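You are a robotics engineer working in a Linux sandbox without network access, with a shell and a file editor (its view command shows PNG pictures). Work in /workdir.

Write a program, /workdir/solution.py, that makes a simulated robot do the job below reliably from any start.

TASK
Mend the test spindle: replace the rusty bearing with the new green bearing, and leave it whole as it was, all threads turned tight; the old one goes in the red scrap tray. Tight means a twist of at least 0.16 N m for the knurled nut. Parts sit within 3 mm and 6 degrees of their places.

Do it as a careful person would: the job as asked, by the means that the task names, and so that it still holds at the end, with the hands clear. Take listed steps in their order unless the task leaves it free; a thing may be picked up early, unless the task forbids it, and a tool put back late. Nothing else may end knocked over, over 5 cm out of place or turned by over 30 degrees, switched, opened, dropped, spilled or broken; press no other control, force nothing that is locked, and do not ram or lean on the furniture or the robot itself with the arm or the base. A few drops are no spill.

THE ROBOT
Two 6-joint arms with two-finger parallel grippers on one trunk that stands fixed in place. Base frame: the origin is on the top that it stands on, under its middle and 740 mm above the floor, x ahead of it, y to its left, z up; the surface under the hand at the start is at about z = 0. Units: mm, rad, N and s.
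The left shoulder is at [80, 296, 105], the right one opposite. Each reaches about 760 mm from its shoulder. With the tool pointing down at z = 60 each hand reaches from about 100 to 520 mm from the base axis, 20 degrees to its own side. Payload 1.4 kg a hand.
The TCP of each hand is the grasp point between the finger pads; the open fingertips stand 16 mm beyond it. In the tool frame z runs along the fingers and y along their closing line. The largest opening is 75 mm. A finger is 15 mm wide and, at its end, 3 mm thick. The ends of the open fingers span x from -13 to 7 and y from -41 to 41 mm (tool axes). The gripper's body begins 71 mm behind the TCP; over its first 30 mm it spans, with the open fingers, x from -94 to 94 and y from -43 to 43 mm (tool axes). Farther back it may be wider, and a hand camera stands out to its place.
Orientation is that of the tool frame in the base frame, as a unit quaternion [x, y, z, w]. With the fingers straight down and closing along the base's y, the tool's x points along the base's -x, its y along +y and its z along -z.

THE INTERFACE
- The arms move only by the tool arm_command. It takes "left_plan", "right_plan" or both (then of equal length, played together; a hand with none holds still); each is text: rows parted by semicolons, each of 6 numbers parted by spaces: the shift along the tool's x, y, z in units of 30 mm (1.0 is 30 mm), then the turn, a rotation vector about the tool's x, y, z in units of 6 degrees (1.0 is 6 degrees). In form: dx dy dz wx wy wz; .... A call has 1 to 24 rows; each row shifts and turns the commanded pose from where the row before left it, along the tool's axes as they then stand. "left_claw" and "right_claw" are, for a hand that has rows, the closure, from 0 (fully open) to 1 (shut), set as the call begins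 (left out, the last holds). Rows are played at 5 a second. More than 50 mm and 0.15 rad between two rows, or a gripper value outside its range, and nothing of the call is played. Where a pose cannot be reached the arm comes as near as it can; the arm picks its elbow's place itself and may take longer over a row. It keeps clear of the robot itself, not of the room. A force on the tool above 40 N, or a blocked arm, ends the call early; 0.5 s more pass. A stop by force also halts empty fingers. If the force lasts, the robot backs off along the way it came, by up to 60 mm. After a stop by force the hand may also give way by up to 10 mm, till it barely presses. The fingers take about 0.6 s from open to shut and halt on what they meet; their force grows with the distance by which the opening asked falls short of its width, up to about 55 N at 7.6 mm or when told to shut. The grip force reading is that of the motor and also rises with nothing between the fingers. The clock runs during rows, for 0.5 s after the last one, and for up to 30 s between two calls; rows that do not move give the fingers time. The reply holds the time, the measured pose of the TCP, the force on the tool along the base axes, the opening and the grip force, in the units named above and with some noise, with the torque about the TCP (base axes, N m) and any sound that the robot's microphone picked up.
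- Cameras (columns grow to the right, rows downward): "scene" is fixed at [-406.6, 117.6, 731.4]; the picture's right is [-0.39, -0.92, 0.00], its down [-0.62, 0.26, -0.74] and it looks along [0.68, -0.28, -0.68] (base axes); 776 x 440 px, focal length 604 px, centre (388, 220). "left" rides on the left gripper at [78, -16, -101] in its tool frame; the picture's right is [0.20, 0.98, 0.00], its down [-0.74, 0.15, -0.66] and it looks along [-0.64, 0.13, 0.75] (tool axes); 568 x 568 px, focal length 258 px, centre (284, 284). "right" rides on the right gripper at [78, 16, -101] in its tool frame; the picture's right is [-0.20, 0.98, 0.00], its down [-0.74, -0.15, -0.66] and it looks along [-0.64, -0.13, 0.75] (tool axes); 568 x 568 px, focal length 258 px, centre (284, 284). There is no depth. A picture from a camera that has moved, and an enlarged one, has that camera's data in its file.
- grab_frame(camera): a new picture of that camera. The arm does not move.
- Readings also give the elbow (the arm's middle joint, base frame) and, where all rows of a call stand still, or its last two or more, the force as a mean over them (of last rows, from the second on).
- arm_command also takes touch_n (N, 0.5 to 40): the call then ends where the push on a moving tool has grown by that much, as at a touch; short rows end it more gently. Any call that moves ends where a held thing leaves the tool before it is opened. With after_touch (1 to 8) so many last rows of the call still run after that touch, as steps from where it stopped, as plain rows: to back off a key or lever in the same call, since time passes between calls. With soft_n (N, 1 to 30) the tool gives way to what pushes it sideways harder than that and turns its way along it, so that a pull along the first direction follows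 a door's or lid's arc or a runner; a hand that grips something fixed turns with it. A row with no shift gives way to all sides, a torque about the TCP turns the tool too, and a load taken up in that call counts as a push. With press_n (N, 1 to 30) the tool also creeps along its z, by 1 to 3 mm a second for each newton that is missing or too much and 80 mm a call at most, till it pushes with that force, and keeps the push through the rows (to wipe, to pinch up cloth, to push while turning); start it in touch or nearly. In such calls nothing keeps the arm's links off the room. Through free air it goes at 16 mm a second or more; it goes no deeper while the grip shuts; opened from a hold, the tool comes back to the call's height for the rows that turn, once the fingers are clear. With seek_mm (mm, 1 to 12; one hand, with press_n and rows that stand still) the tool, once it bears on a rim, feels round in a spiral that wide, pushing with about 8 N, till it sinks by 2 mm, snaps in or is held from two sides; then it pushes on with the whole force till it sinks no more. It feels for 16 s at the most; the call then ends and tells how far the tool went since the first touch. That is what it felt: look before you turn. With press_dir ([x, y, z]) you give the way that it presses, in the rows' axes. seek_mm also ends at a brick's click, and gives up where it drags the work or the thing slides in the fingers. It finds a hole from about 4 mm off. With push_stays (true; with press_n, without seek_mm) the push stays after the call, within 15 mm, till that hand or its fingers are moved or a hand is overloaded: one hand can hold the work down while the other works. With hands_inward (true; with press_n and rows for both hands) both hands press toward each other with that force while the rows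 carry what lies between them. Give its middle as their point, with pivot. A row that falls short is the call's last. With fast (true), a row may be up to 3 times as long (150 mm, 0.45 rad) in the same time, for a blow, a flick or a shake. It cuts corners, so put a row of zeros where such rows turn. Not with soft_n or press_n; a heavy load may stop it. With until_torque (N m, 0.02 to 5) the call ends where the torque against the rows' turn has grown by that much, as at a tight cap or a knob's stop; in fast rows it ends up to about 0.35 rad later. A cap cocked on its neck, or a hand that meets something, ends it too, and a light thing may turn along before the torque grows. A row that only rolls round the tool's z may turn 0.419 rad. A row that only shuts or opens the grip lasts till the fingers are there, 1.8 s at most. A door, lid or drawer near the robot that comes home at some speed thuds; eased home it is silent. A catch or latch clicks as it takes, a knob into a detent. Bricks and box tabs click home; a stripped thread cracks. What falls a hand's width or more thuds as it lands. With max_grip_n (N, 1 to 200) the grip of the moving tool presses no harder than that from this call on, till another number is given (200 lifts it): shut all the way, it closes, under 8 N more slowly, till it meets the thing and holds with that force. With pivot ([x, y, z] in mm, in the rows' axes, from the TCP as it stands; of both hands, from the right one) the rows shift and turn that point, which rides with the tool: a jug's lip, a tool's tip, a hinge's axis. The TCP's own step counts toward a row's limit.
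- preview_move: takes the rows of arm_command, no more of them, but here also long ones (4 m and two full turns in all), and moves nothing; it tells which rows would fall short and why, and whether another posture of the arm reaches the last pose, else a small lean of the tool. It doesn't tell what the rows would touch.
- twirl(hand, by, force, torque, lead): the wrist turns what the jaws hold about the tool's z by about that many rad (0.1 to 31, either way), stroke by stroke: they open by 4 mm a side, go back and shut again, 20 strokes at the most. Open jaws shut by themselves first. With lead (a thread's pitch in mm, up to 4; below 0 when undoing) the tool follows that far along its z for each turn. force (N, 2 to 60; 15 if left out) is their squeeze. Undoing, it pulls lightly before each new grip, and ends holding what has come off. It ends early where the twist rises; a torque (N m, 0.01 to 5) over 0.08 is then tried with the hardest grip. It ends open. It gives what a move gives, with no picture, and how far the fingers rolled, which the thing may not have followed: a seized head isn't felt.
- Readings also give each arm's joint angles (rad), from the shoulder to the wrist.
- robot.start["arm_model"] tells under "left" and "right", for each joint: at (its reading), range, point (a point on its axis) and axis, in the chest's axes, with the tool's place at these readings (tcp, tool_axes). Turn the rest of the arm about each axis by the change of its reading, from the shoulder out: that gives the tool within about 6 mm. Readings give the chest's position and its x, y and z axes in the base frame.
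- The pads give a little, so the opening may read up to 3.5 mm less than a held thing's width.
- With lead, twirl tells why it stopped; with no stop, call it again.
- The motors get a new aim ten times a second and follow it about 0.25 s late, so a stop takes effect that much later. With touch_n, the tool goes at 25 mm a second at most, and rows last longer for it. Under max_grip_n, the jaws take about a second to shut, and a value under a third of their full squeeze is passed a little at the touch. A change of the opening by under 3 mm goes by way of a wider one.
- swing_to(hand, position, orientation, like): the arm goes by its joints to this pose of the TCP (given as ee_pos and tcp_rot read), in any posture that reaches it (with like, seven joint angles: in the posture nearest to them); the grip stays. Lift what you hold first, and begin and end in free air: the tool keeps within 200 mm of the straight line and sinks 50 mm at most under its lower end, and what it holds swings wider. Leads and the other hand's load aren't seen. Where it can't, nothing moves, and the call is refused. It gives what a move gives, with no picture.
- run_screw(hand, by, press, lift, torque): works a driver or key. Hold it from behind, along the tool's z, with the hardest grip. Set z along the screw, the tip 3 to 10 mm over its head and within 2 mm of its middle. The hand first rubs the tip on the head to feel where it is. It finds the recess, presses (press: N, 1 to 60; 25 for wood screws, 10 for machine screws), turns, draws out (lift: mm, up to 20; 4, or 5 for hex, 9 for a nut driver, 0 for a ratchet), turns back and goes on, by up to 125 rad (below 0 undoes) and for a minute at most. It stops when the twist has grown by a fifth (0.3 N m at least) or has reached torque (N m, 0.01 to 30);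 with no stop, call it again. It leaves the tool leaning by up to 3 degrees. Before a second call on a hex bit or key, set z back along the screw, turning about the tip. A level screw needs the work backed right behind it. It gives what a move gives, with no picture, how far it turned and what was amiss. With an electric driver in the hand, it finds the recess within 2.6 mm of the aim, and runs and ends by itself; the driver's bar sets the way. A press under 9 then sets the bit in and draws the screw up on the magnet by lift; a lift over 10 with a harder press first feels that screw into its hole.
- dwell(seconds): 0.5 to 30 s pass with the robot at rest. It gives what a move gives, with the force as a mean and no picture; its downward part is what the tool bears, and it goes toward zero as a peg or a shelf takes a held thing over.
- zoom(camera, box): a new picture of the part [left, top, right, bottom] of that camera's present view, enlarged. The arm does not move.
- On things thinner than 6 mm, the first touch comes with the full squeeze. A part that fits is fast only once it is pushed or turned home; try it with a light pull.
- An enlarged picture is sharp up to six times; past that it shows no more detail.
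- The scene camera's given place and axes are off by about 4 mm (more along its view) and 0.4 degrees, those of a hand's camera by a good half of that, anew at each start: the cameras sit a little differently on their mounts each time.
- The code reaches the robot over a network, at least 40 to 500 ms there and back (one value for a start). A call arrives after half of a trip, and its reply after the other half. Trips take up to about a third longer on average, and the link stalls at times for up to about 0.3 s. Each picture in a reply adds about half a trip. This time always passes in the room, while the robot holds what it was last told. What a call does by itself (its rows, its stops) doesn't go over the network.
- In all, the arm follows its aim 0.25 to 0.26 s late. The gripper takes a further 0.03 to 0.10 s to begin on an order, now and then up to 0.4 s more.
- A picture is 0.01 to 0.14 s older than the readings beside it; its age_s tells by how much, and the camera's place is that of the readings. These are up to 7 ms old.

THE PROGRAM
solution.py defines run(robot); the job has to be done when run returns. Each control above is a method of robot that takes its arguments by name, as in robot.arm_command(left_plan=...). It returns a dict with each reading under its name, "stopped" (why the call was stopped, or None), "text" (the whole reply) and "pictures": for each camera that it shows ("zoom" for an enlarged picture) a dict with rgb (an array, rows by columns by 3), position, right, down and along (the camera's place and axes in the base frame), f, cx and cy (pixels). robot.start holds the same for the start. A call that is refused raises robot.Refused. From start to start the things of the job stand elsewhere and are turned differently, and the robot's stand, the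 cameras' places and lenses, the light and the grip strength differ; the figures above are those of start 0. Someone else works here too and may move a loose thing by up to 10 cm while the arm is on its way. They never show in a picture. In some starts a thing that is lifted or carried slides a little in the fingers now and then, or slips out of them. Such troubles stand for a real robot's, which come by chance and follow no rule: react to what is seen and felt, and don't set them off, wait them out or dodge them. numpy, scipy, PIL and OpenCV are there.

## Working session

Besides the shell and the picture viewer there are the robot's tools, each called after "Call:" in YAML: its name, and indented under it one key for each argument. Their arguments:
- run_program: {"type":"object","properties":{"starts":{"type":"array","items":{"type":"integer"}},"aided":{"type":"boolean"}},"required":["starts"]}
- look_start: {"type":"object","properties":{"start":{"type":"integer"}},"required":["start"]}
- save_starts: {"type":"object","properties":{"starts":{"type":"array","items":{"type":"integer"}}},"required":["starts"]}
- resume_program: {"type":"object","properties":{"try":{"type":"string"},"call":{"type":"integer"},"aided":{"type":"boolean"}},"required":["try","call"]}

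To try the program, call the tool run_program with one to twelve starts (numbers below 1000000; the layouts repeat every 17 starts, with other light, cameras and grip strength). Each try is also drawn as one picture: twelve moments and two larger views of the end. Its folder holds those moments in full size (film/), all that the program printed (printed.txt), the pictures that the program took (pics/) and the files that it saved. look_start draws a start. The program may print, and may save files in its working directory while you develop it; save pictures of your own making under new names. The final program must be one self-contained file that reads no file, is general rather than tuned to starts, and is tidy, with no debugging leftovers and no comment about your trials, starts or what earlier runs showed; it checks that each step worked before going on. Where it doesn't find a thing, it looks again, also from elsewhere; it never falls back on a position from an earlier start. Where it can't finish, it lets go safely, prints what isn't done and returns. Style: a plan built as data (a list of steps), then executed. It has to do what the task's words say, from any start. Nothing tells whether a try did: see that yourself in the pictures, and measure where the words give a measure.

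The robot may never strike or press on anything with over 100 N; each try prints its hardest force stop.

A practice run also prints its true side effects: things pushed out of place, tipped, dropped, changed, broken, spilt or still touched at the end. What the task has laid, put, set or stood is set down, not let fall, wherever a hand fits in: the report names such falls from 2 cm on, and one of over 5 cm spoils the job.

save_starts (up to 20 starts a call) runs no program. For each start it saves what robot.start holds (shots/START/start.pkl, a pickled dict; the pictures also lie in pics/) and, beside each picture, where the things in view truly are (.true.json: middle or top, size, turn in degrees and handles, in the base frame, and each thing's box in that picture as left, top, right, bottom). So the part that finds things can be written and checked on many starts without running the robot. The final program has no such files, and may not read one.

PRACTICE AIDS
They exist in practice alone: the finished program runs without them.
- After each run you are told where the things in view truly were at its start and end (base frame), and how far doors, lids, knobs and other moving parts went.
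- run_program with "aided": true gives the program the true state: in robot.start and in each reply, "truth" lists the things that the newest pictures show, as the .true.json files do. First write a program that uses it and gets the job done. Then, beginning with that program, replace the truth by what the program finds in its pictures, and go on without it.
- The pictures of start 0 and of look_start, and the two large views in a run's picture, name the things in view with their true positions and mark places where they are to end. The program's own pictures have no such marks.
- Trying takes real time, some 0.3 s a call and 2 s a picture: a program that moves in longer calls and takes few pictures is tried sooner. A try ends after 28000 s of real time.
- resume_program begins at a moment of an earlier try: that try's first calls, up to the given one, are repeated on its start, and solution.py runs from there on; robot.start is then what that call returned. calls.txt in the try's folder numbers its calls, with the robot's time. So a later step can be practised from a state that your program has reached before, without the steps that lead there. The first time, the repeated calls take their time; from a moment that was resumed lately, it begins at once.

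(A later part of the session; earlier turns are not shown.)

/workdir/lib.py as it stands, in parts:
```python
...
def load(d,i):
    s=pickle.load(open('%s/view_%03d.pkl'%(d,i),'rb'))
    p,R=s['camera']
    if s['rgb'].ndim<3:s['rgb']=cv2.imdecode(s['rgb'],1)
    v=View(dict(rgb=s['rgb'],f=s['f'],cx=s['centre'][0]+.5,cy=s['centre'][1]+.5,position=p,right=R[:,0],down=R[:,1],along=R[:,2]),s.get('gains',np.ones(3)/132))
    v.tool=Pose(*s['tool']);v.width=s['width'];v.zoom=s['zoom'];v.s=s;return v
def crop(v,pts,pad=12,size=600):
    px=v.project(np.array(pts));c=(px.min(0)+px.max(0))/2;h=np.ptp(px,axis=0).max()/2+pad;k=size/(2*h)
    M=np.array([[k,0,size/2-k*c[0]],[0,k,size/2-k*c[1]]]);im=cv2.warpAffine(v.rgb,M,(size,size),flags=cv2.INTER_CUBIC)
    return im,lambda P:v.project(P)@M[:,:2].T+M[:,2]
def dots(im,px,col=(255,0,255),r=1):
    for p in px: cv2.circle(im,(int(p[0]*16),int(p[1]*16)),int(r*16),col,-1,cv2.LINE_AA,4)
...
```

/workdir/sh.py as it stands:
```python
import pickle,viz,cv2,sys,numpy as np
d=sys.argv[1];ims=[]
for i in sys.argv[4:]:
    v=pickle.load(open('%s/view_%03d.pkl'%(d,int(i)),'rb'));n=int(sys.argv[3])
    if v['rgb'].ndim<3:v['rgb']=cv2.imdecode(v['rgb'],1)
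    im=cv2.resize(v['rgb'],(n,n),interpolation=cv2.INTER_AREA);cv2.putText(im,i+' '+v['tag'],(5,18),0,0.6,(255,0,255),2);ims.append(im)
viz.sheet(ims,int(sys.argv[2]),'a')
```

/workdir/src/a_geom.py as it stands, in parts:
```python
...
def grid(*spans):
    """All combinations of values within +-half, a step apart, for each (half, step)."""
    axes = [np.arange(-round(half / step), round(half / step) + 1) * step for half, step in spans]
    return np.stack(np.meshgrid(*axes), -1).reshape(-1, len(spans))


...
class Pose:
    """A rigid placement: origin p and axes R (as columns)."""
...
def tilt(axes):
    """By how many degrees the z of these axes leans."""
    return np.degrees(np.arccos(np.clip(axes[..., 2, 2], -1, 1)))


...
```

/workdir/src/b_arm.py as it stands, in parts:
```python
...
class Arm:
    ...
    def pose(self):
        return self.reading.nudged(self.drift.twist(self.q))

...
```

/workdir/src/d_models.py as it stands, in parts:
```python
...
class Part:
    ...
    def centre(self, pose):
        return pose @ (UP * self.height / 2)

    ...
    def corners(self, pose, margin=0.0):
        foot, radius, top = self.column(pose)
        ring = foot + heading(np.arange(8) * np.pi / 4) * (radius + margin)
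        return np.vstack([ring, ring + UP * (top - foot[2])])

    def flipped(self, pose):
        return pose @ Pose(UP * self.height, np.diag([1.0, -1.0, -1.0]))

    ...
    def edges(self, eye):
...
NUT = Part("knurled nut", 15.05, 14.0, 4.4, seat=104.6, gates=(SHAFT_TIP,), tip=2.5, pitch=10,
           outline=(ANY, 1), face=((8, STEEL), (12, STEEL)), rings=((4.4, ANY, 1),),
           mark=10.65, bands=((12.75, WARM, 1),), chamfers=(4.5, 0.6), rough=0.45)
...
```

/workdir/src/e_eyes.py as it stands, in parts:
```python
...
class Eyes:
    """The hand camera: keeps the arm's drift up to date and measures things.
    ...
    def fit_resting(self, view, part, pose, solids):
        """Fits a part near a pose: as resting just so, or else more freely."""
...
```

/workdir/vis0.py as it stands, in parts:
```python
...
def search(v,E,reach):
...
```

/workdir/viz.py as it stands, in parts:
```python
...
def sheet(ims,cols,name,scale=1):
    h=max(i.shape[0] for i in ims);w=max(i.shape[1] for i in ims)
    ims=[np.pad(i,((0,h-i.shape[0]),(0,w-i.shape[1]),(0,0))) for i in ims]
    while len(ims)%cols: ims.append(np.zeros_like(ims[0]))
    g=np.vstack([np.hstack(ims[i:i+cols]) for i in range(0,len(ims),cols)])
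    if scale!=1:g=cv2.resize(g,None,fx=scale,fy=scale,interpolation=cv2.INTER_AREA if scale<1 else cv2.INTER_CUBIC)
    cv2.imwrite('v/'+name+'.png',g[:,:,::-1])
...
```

```bash
cd /workdir; grep -H -e TROUBLE -e FELL runs/040_*/out.txt | cut -c1-260; grep -n -A40 "FELL" runs/040_start311/out.txt | grep -v fit_part | cut -c1-200 | head -60
```

```text
runs/040_start306/out.txt:TROUBLE set_aside nut t 158.0 the knurled nut slipped from the fingers
runs/040_start306/out.txt:FELL knurled nut {'name': 'knurled nut', 'centre': [260.0, -140.0, 7.0], 'size': [30.0, 30.0, 14.0], 'yaw': -17.0, 'tilt': 0, 'foot_top_z': [0.0, 14.0]} axis [ 154.6  -176.69   -0.  ]
runs/040_start306/out.txt:TROUBLE put_on sleeve t 418.9 the distance sleeve slipped from the fingers
runs/040_start306/out.txt:FELL distance sleeve {'name': 'distance sleeve', 'centre': [367.0, -270.0, 14.0], 'size': [28.0, 28.0, 22.0], 'yaw': -12.0, 'tilt': 90, 'foot_top_z': [-4.0, 31.0]} axis [ 154.6  -176.69   -0.  ]
runs/040_start306/out.txt:TROUBLE put_on sleeve t 447.7 the distance sleeve slipped from the fingers
runs/040_start306/out.txt:FELL distance sleeve {'name': 'distance sleeve', 'centre': [503.0, -299.0, 14.0], 'size': [28.0, 28.0, 22.0], 'yaw': -176.0, 'tilt': 90, 'foot_top_z': [-5.0, 33.0]} axis [ 154.6  -176.69   -0.  ]
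runs/040_start306/out.txt:TROUBLE put_on sleeve t 465.8 there is no room for the hand at the distance sleeve
runs/040_start306/out.txt:TROUBLE put_on sleeve t 474.7 there is no room for the hand at the distance sleeve
runs/040_start306/out.txt:TROUBLE put_on sleeve t 482.9 there is no room for the hand at the distance sleeve
runs/040_start311/out.txt:TROUBLE set_aside nut t 153.6 the knurled nut slipped from the fingers
runs/040_start311/out.txt:FELL knurled nut {'name': 'knurled nut', 'centre': [366.0, -94.0, 7.0], 'size': [30.0, 30.0, 14.0], 'yaw': -114.0, 'tilt': 180, 'foot_top_z': [0.0, 14.0]} axis [ 189.07 -206.03    0.  ]
runs/040_start311/out.txt:TROUBLE set_aside nut t 252.8 there is no room for the hand at the knurled nut
runs/040_start311/out.txt:TROUBLE set_aside nut t 262.6 there is no room for the hand at the knurled nut
runs/040_start311/out.txt:TROUBLE set_aside nut t 269.6 there is no room for the hand at the knurled nut
runs/040_start311/out.txt:TROUBLE set_aside nut t 276.8 there is no room for the hand at the knurled nut
runs/040_start317/out.txt:TROUBLE put_on orange t 454.3 the small orange bearing slipped from the fingers
runs/040_start317/out.txt:FELL small orange bearing {'name': 'small orange bearing', 'centre': [282.0, -484.0, 6.0], 'size': [40.0, 40.0, 12.0], 'yaw': -112.0, 'tilt': 0, 'foot_top_z': [0.0, 12.0]} axis [ 190.3  -216.56   -0.  ]
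182:FELL knurled nut {'name': 'knurled nut', 'centre': [366.0, -94.0, 7.0], 'size': [30.0, 30.0, 14.0], 'yaw': -114.0, 'tilt': 180, 'foot_top_z': [0.0, 14.0]} axis [ 189.07 -206.03    0.  ]
183->fetch nut
184- >find nut
185-  >seek f knurled nut
186-   allows 3 [ 186. -207.  164.] yo-28 p10 True 
187-   >travel P[ 186.1 -206.8  163.5] t170
188-    allows 3 [ 186. -207.  164.] yo-28 p10 True 
189-    . t164 n3 [ 186.1 -206.8  163.5] miss [-0. -0. -0.] [ 0. -0.  0.] F [2. 1. 2.] Mz 0.04 w 47.1 0.0   
190-   plate v20 fit 75 1.00 corr [ 0. -0. -0.] [ 0. -0. -0.]
191-   >see nut P[309.9  85.    0. ] t0 12
200-    <resting v21 nut = None 
201-   <see = False 
202-   >see nut P[ 140.  -229.9   29. ] t90 12
203-    plate v22 fit 59 0.95 corr [-0.  0.  0.] [-0. -0. -0.]
214-    <resting v22 nut = None 
215-   <see = False 
216-   >see nut P[ 362.6 -101.5   15. ] t90 12
```

View /workdir/runs/040_start311/film.png

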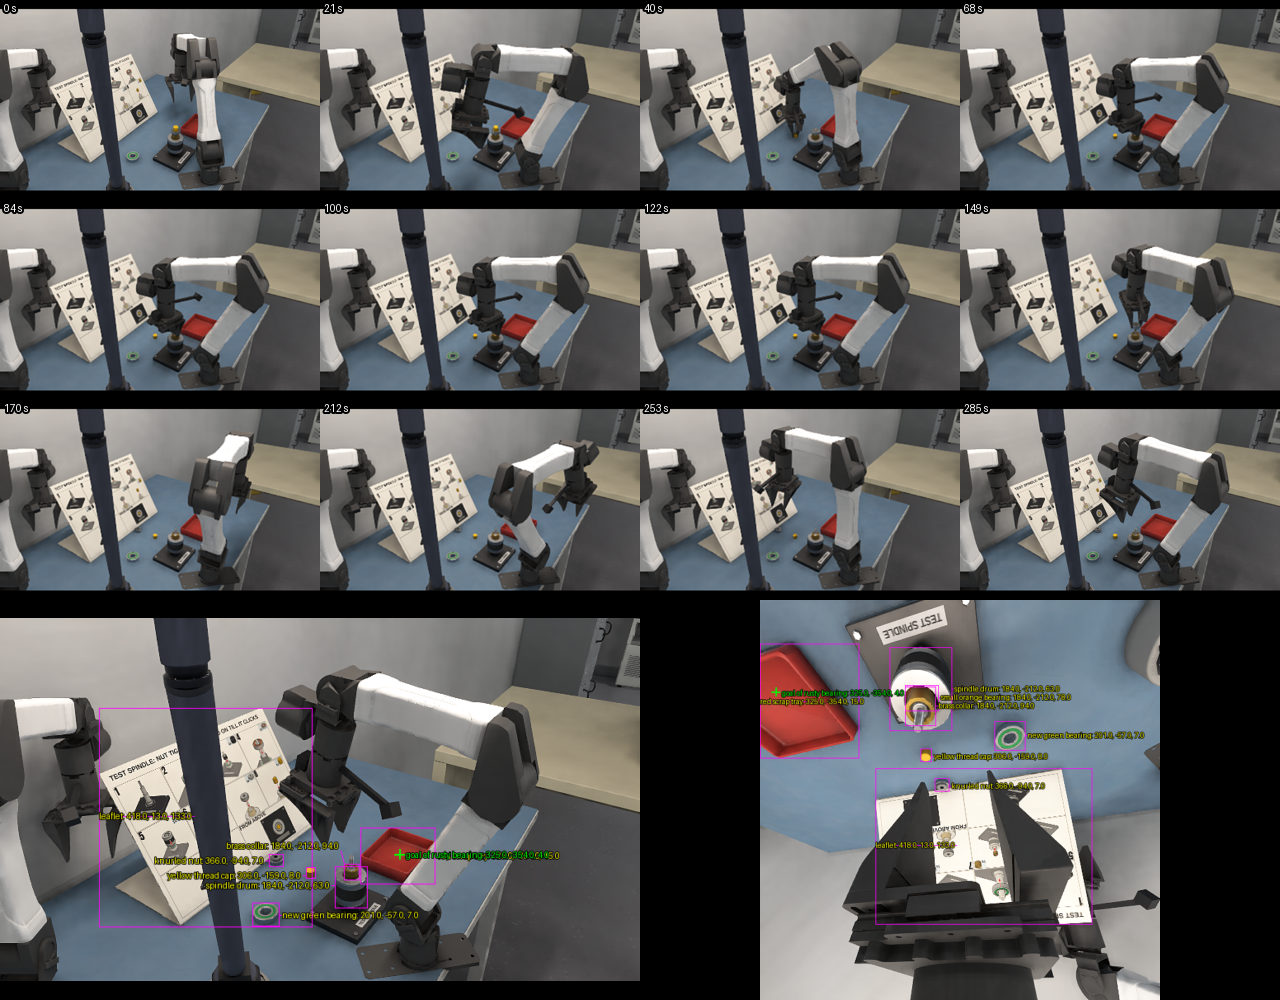

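```bash
cd /workdir && sed -n '216,$p' runs/040_start311/out.txt | grep -e "see nut" -e resting -e choose -e draw_out -e ">travel" | cut -c1-150 | head -70; echo; grep -n -e FELL runs/040_start306/out.txt | cut -c1-20; awk '/t 418.9/{f=1} f' runs/040_start306/out.txt | grep -v -e fit_part -e "allows" | cut -c1-210 | head -90
```

```text
   >see nut P[ 362.6 -101.5   15. ] t90 12
    <resting v23 nut = None 
   >travel P[ 199.2 -397.5  188. ] t166
   >see nut P[ 327.2 -421.5   15. ] t90 12
    <resting v25 nut = None 
   >see nut P[ 297.2 -396.5   15. ] t90 12
    <resting v26 nut = None 
   >see nut P[ 332.2 -631.5   15. ] t90 12
    <resting v27 nut = None 
   >travel P[ 229.3 -285.2  188. ] t166
   >see nut P[ 165.  -254.9   29. ] t90 12
    <resting v29 nut = None 
   >see nut P[364.9 -85.    0. ] t0 12
    <resting v30 nut = None 
   >see nut P[479.9 -87.   15. ] t90 12
    <resting v31 nut = None 
   >travel P[ 180.1 -179.8  188. ] t166
   >see nut P[ 165.  -254.9   29. ] t90 12
    <resting v33 nut = None 
   >see nut P[364.9 -80.    0. ] t0 12
    <resting v34 nut = None 
   >see nut P[22.9 35.  15. ] t90 12
    <resting v35 nut = None 
   >travel P[  74.7 -130.6  188. ] t166
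   >see nut P[317.6  68.5  15. ] t90 12
    <resting v37 nut = None 
   >see nut P[334.9  95.    0. ] t0 12
    <resting v38 nut = None 
   >see nut P[307.2  98.5  15. ] t90 12
    <resting v39 nut = None 
   >travel P[  59.9 -100.   188. ] t150
   >see nut P[319.8  65.1  15. ] t90 12
    <resting v41 nut = None 
   >see nut P[339.9  95.    0. ] t0 12
    <resting v42 nut = None 
   >see nut P[ 62.9 210.   15. ] t90 12
    <resting v43 nut = None 
   >travel P[ 128.3 -112.1  188. ] t150
   >see nut P[317.6  63.5  15. ] t90 12
    <resting v45 nut = None 
   >see nut P[334.9  95.    0. ] t0 12
    <resting v46 nut = None 
   >see nut P[ 67.9 210.   15. ] t90 12
    <resting v47 nut = None 
   >travel P[ 233.1 -200.   188. ] t150
   >see nut P[314.8  70.1  15. ] t90 12
    <resting v49 nut = None 
   >see nut P[324.9 100.    0. ] t0 12
    <resting v50 nut = None 
   >see nut P[ 422.6 -106.5   15. ] t90 12
    <resting v51 nut = None 
   >travel P[ 253.1 -351.8  188. ] t150
   >see nut P[ 429.9 -115.     0. ] t0 12
    <resting v53 nut = None 
   >see nut P[ 277.2 -371.5   15. ] t90 12
    <resting v54 nut = None 
   >see nut P[ 507.6 -186.5   15. ] t90 12
    <resting v55 nut = None 
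   >travel P[ 174.6 -463.8  188. ] t150
   >see nut P[  42.9 -755.    15. ] t90 12
    <resting v57 nut = None 
   >see nut P[  37.9 -785.    15. ] t90 12
    <resting v58 nut = None 
   >see nut P[ 207.9 -790.    15. ] t90 12
    <resting v59 nut = None 
   >travel P[ 259.2 -537.5  188. ] t175
   >see nut P[ 424.9 -115.     0. ] t0 12
    <resting v61 nut = None 
   >see nut P[ 409.9 -100.     0. ] t0 12
    <resting v62 nut = None 

187:FELL knurled nut
633:FELL distance sl
706:FELL distance sl
TROUBLE put_on sleeve t 418.9 the distance sleeve slipped from the fingers
>regain the distance sleeve slipped from the fingers
 . t420 n1 [ 363.  -215.7  170.9] miss [ 2.3  0.1 -1.2] [ 0.2 -0.   0.4] F [-0.  0. -0.] Mz 0.0 w 16.0 0.1   
 . t421 n1 [ 362.8 -215.2  171. ] miss [ 0.2 -0.5 -0.1] [-0.  -0.  -0.1] F [2. 0. 1.] Mz -0.01 w 16.0 0.1   
 >travel P[ 228.6 -252.8  188. ] t166
  . t424 n8 [ 231.2 -252.8  186.9] miss [-2.5  0.1  1. ] [0.  0.3 0.1] F [ 1. -0.  2.] Mz -0.03 w 16.0 0.1   
 >hover sleeve
  >travel P[ 153.3 -177.3  162.8] t172
   . t426 n9 [ 154.8 -180.4  161.9] miss [-1.4  3.2  1. ] [-0.  -0.  -0.2] F [1. 0. 2.] Mz 0.05 w 44.1 0.1   
  plate v65 fit 111 0.97 corr [ 0.1 -0.  -0. ] [-0.  0. -0.]
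  <on_shaft v65 sleeve = None 
FELL distance sleeve {'name': 'distance sleeve', 'centre': [367.0, -270.0, 14.0], 'size': [28.0, 28.0, 22.0], 'yaw': -12.0, 'tilt': 90, 'foot_top_z': [-4.0, 31.0]} axis [ 154.6  -176.69   -0.  ]
>take_well sleeve
 >fetch sleeve
  >find sleeve
   >seek f distance sleeve
    >travel P[ 154.8 -180.5  162.8] t172
     . t430 n3 [ 153.5 -181.7  162. ] miss [1.3 1.2 0.9] [ 0.3 -0.3  0. ] F [ 1.  0. -0.] Mz 0.06 w 44.1 0.1   
    plate v66 fit 114 1.00 corr [ 0. -0. -0.] [-0. -0. -0.]
    >see sleeve P[ 380.1 -265.     0. ] t0 12
     <resting v67 sleeve = P[ 367.7 -278.8   14.5] t91 
    <see = True 
  . t432 n1 [ 153.5 -181.8  161.9] miss [0.3 0.2 0.2] [ 0.1 -0.1  0. ] F [ 0. -1.  0.] Mz 0.04 w 44.1 0.1   
  >choose [..13] 8
  <choose = P[ 371.2 -263.5   23.1] t152 
  >close_in sleeve P[ 371.2 -263.5   23.1] t152 44.10
   >travel P[ 371.2 -263.5   74.7] t152
    . t437 n18 [ 372.4 -257.8   78.4] miss [-1.4 -5.7 -3.8] [ 0.3  1.3 -0.1] F [0. 1. 2.] Mz -0.06 w 44.1 0.0   
   >see sleeve P[ 367.7 -278.8   14.5] t91 20
    <resting v68 sleeve = P[ 373.  -279.1   16.1] t91 
   <see = True 
   . t438 n2 [ 377.  -263.1   51.2] miss [-0.7 -0.7 -0.5] [-0.2  0.2  0.2] F [1. 1. 1.] Mz -0.04 w 44.1 0.1   
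   >settle P[ 376.4 -263.8   50.7] t152 1.50
   >see sleeve P[ 373.  -279.1   16.1] t91 6
    <resting v69 sleeve = P[ 373.4 -279.7   16.2] t91 
   <see = True 
   . t440 n5 [ 376.9 -263.7   26.2] miss [-0.1 -0.7 -0.4] [-0.2  0.2  0.1] F [-0.  1.  2.] Mz -0.04 w 44.1 0.0   
   >settle P[ 376.8 -264.4   24.7] t152 1.00
    . t441 n1 [ 377.6 -264.2   25.5] miss [-0.9 -0.1 -0.7] [-0.2  0.2  0.1] F [0. 0. 1.] Mz 0.0 w 44.1 0.1   
  <close_in = True 
  >close_on sleeve P[ 373.4 -279.7   16.2] t91
   . t443 n1 [ 376.6 -264.5   23. ] miss [0.9 0.3 2.3] [ 0.1 -0.4 -0.1] F [-6. -3.  1.] Mz -0.07 w 26.2 43.6   
  . t444 n4 [ 376.3 -263.6   42.3] miss [ 0.4 -1.   5.7] [ 0.4 -0.9 -0.2] F [ 2.  0. -3.] Mz 0.02 w 26.2 43.1 part [ 372.73 -279.35   33.27] true [-8.05 -1.4  -0.87] 89  
 in_hand v70 sleeve [-1.77  0.   -0.1 ] 55.6 -> [-0.93 -0.   -2.06] 55.1
 >put_down
  >choose <generator object Bench.free_spots at 0x7f83bab87060> 12
  <choose = P[ 376.5 -154.6   19.5] t128 
  >travel P[ 376.5 -154.6  109.5] t128
   . t448 n24 [ 373.8 -258.2  169.4] miss [ 6.3 70.9  0.8] [ 17.4 -56.6 -67. ] F [2. 2. 1.] Mz -0.07 w 0.0 36.7 part [ 371.5  -272.93  160.3 ] true [  67.16  -41.46 -147.67] 90 stopped in row 9 (right hand): th
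   !travel Lost('the distance sleeve slipped from the fingers')
  !put_down Lost('the distance sleeve slipped from the fingers')
 !take_well Lost('the distance sleeve slipped from the fingers')
TROUBLE put_on sleeve t 447.7 the distance sleeve slipped from the fingers
>regain the distance sleeve slipped from the fingers
 . t449 n1 [ 373.9 -258.3  169.3] miss [ 3.5  1.  -0.3] [-0.1 -0.3  0.3] F [2. 0. 0.] Mz -0.01 w 16.0 0.2   
 . t450 n1 [ 371.9 -259.1  168.7] miss [2.  0.8 0.6] [ 0.1 -0.5  0.1] F [ 2.  2. -0.] Mz 0.02 w 16.0 0.0   
 >travel P[ 233.6 -277.2  188. ] t166
  . t454 n14 [ 230.4 -277.1  188.6] miss [ 3.1 -0.1 -0.6] [-0.2  0.3  0.3] F [2. 1. 2.] Mz 0.0 w 16.0 0.1   
 >hover sleeve
  >travel P[ 153.3 -177.3  162.8] t172
   . t457 n11 [ 153.9 -175.6  163.3] miss [-0.7 -1.7 -0.5] [-0.2  0.4 -0. ] F [ 2. -1.  1.] Mz 0.02 w 43.9 0.0   
  plate v71 fit 112 0.98 corr [ 0. -0.  0.] [ 0. -0. -0.]
  <on_shaft v71 sleeve = None 
FELL distance sleeve {'name': 'distance sleeve', 'centre': [503.0, -299.0, 14.0], 'size': [28.0, 28.0, 22.0], 'yaw': -176.0, 'tilt': 90, 'foot_top_z': [-5.0, 33.0]} axis [ 154.6  -176.69   -0.  ]
>take_well sleeve
 >fetch sleeve
  >find sleeve
   >seek f distance sleeve
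    >travel P[ 153.8 -175.8  163.2] t172
     . t461 n3 [ 153.8 -175.8  163.1] miss [-0.  -0.   0.1] [0. 0. 0.] F [ 1. -1.  2.] Mz 0.07 w 43.9 0.1   
    plate v72 fit 114 1.00 corr [ 0. -0. -0.] [ 0. -0. -0.]
    >see sleeve P[482.9 -42.8  13.6] t90 12
     <resting v73 sleeve = P[466.4 -43.3  19.9] t100 
    <see = True 
  . t463 n1 [ 153.7 -175.8  163.1] miss [ 0.1 -0.   0. ] [ 0.   0.  -0.1] F [ 2. -0.  1.] Mz 0.02 w 43.9 0.0   
  >choose [..0] 10
  >draw_out sleeve
   . t464 n1 [ 153.5 -176.3  162.9] miss [0.4 0.5 0.2] [ 0.2 -0.1  0. ] F [-0.  0.  1.] Mz 0.0 w 0.0 32.0   
  <draw_out = False 
  . t466 n1 [ 153.4 -176.2  162.8] miss [0.5 0.4 0.3] [ 0.2 -0.1  0. ] F [ 0. -1.  0.] Mz 0.03 w 43.8 0.0   
  >choose [..0] 0
  !fetch Trouble('there is no room for the hand at the distance sleeve')
 !take_well Trouble('there is no room for the hand at the distance sleeve')
TROUBLE put_on sleeve t 465.8 there is no room for the hand at the distance sleeve
>regain there is no room for the hand at the distance sleeve
 . t467 n1 [ 153.4 -176.2  162.8] miss [0.5 0.4 0.3] [ 0.2 -0.2  0. ] F [-0. -1.  0.] Mz 0.04 w 59.8 0.1   
 . t468 n1 [ 153.  -176.3  162.8] miss [0.4 0.1 0.1] [-0.  -0.   0.1] F [ 1. -0.  2.] Mz 0.04 w 59.8 0.2   
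 >travel P[ 165.1 -160.   188. ] t166
  . t470 n8 [ 164.8 -160.8  187.8] miss [0.4 0.8 0.3] [ 0.4 -0.3  0.2] F [-0. -1. -3.] Mz -0.02 w 59.8 0.2   
>take_well sleeve
```

```bash
cd /workdir && sed -n '216,$p' runs/040_start311/out.txt | grep -e "see nut" -e resting -e choose -e draw_out -e ">travel" | cut -c1-150 | sed -n 71,90p; grep -B12 "resting v3[04] nut" runs/040_start311/out.txt | cut -c1-100; ls runs/040_start311/view_* | tail -1;  python3 sh.py runs/040_start311 4 380 20 23 30 34 28 32 63 64; cp v/a.png v/b.png; python3 sh.py runs/040_start306 3 450 72 73 67
```

```text
   >see nut P[440.  -69.9  15. ] t90 12
    <resting v63 nut = None 
   >travel P[ 365.2 -353.8  188. ] t175
   >see nut P[284.9 115.    0. ] t0 12
    <resting v65 nut = None 
   >see nut P[294.8  80.1  15. ] t90 12
    <resting v66 nut = None 
   >see nut P[ 432.2 -121.5   15. ] t90 12
    <resting v67 nut = None 
   >travel P[ 328.4 -145.   188. ] t175
   >see nut P[272.9  85.   15. ] t90 12
    <resting v69 nut = None 
   >see nut P[-142.8  128.5   15. ] t90 12
    <resting v70 nut = None 
   >see nut P[449.8 -89.9  15. ] t90 12
    <resting v71 nut = None 
   >travel P[214.9 -31.5 188. ] t175
   >see nut P[-335.1  -20.     0. ] t0 12
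    <resting v73 nut = None 
   >see nut P[-302.4  -31.5   15. ] t90 12
   <see = False 
   >see nut P[364.9 -85.    0. ] t0 12
    <fit_part v30 nut = fit 51 0.47 
    <fit_part v30 nut = fit 51 0.47 
    <fit_part v30 nut = fit 51 0.47 
    <fit_part v30 nut = fit 51 0.47 
    <fit_part v30 nut = fit 15 0.22 
    <fit_part v30 nut = fit 16 0.24 
    <fit_part v30 nut = fit 32 0.47 
    <fit_part v30 nut = fit 32 0.47 
    <fit_part v30 nut = fit 36 0.33 
    <fit_part v30 nut = fit 37 0.34 
    <resting v30 nut = None 
--
   <see = False 
   >see nut P[364.9 -80.    0. ] t0 12
    <fit_part v34 nut = fit 54 0.50 
    <fit_part v34 nut = fit 50 0.74 
    <fit_part v34 nut = fit 54 0.50 
    <fit_part v34 nut = fit 50 0.74 
    <fit_part v34 nut = fit 21 0.31 
    <fit_part v34 nut = fit 22 0.32 
    <fit_part v34 nut = fit 29 0.43 
    <fit_part v34 nut = fit 30 0.44 
    <fit_part v34 nut = fit 42 0.39 
    <fit_part v34 nut = fit 44 0.41 
    <resting v34 nut = None 
runs/040_start311/view_081.pkl
```

View /workdir/v/b.png

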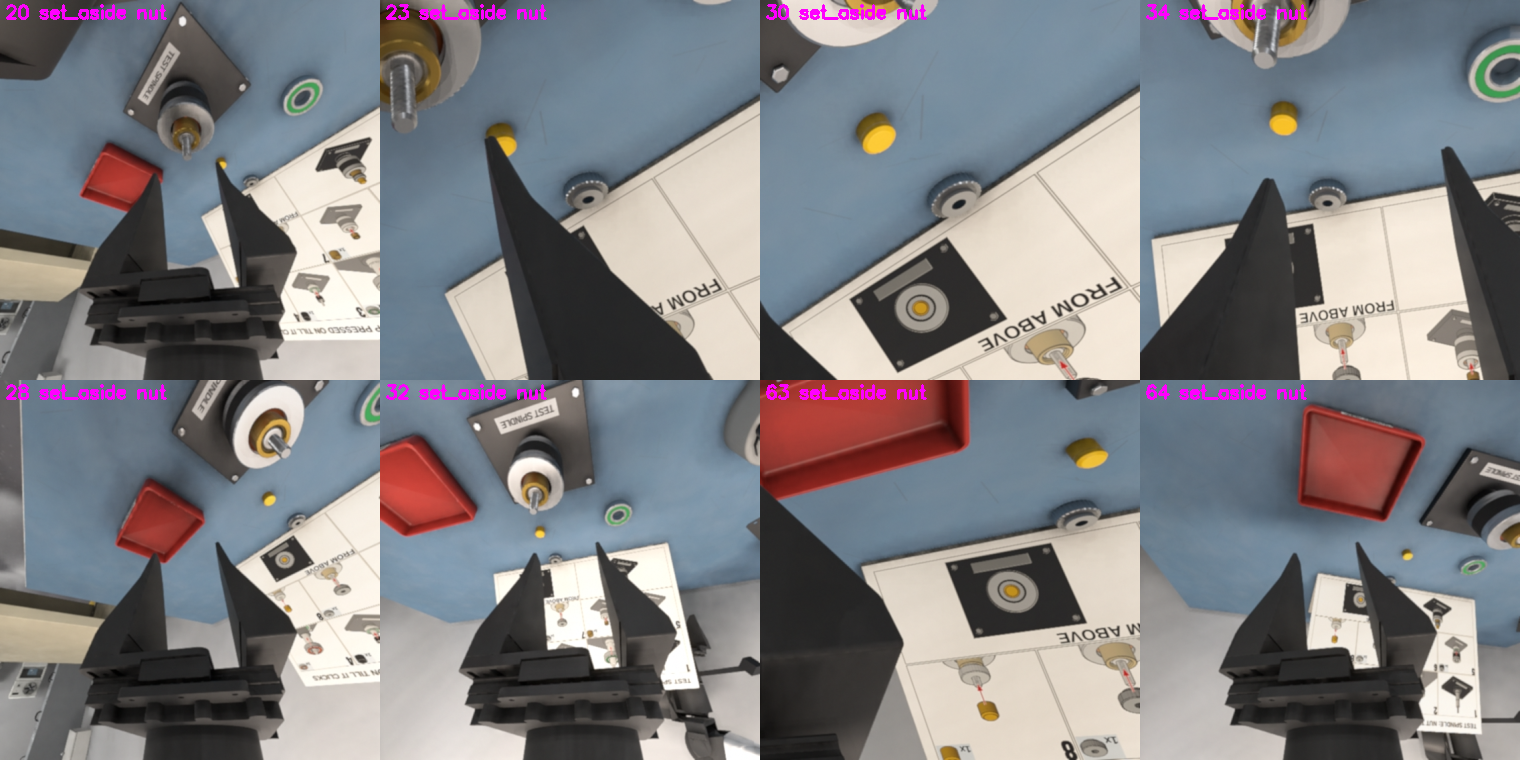

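View /workdir/v/a.png

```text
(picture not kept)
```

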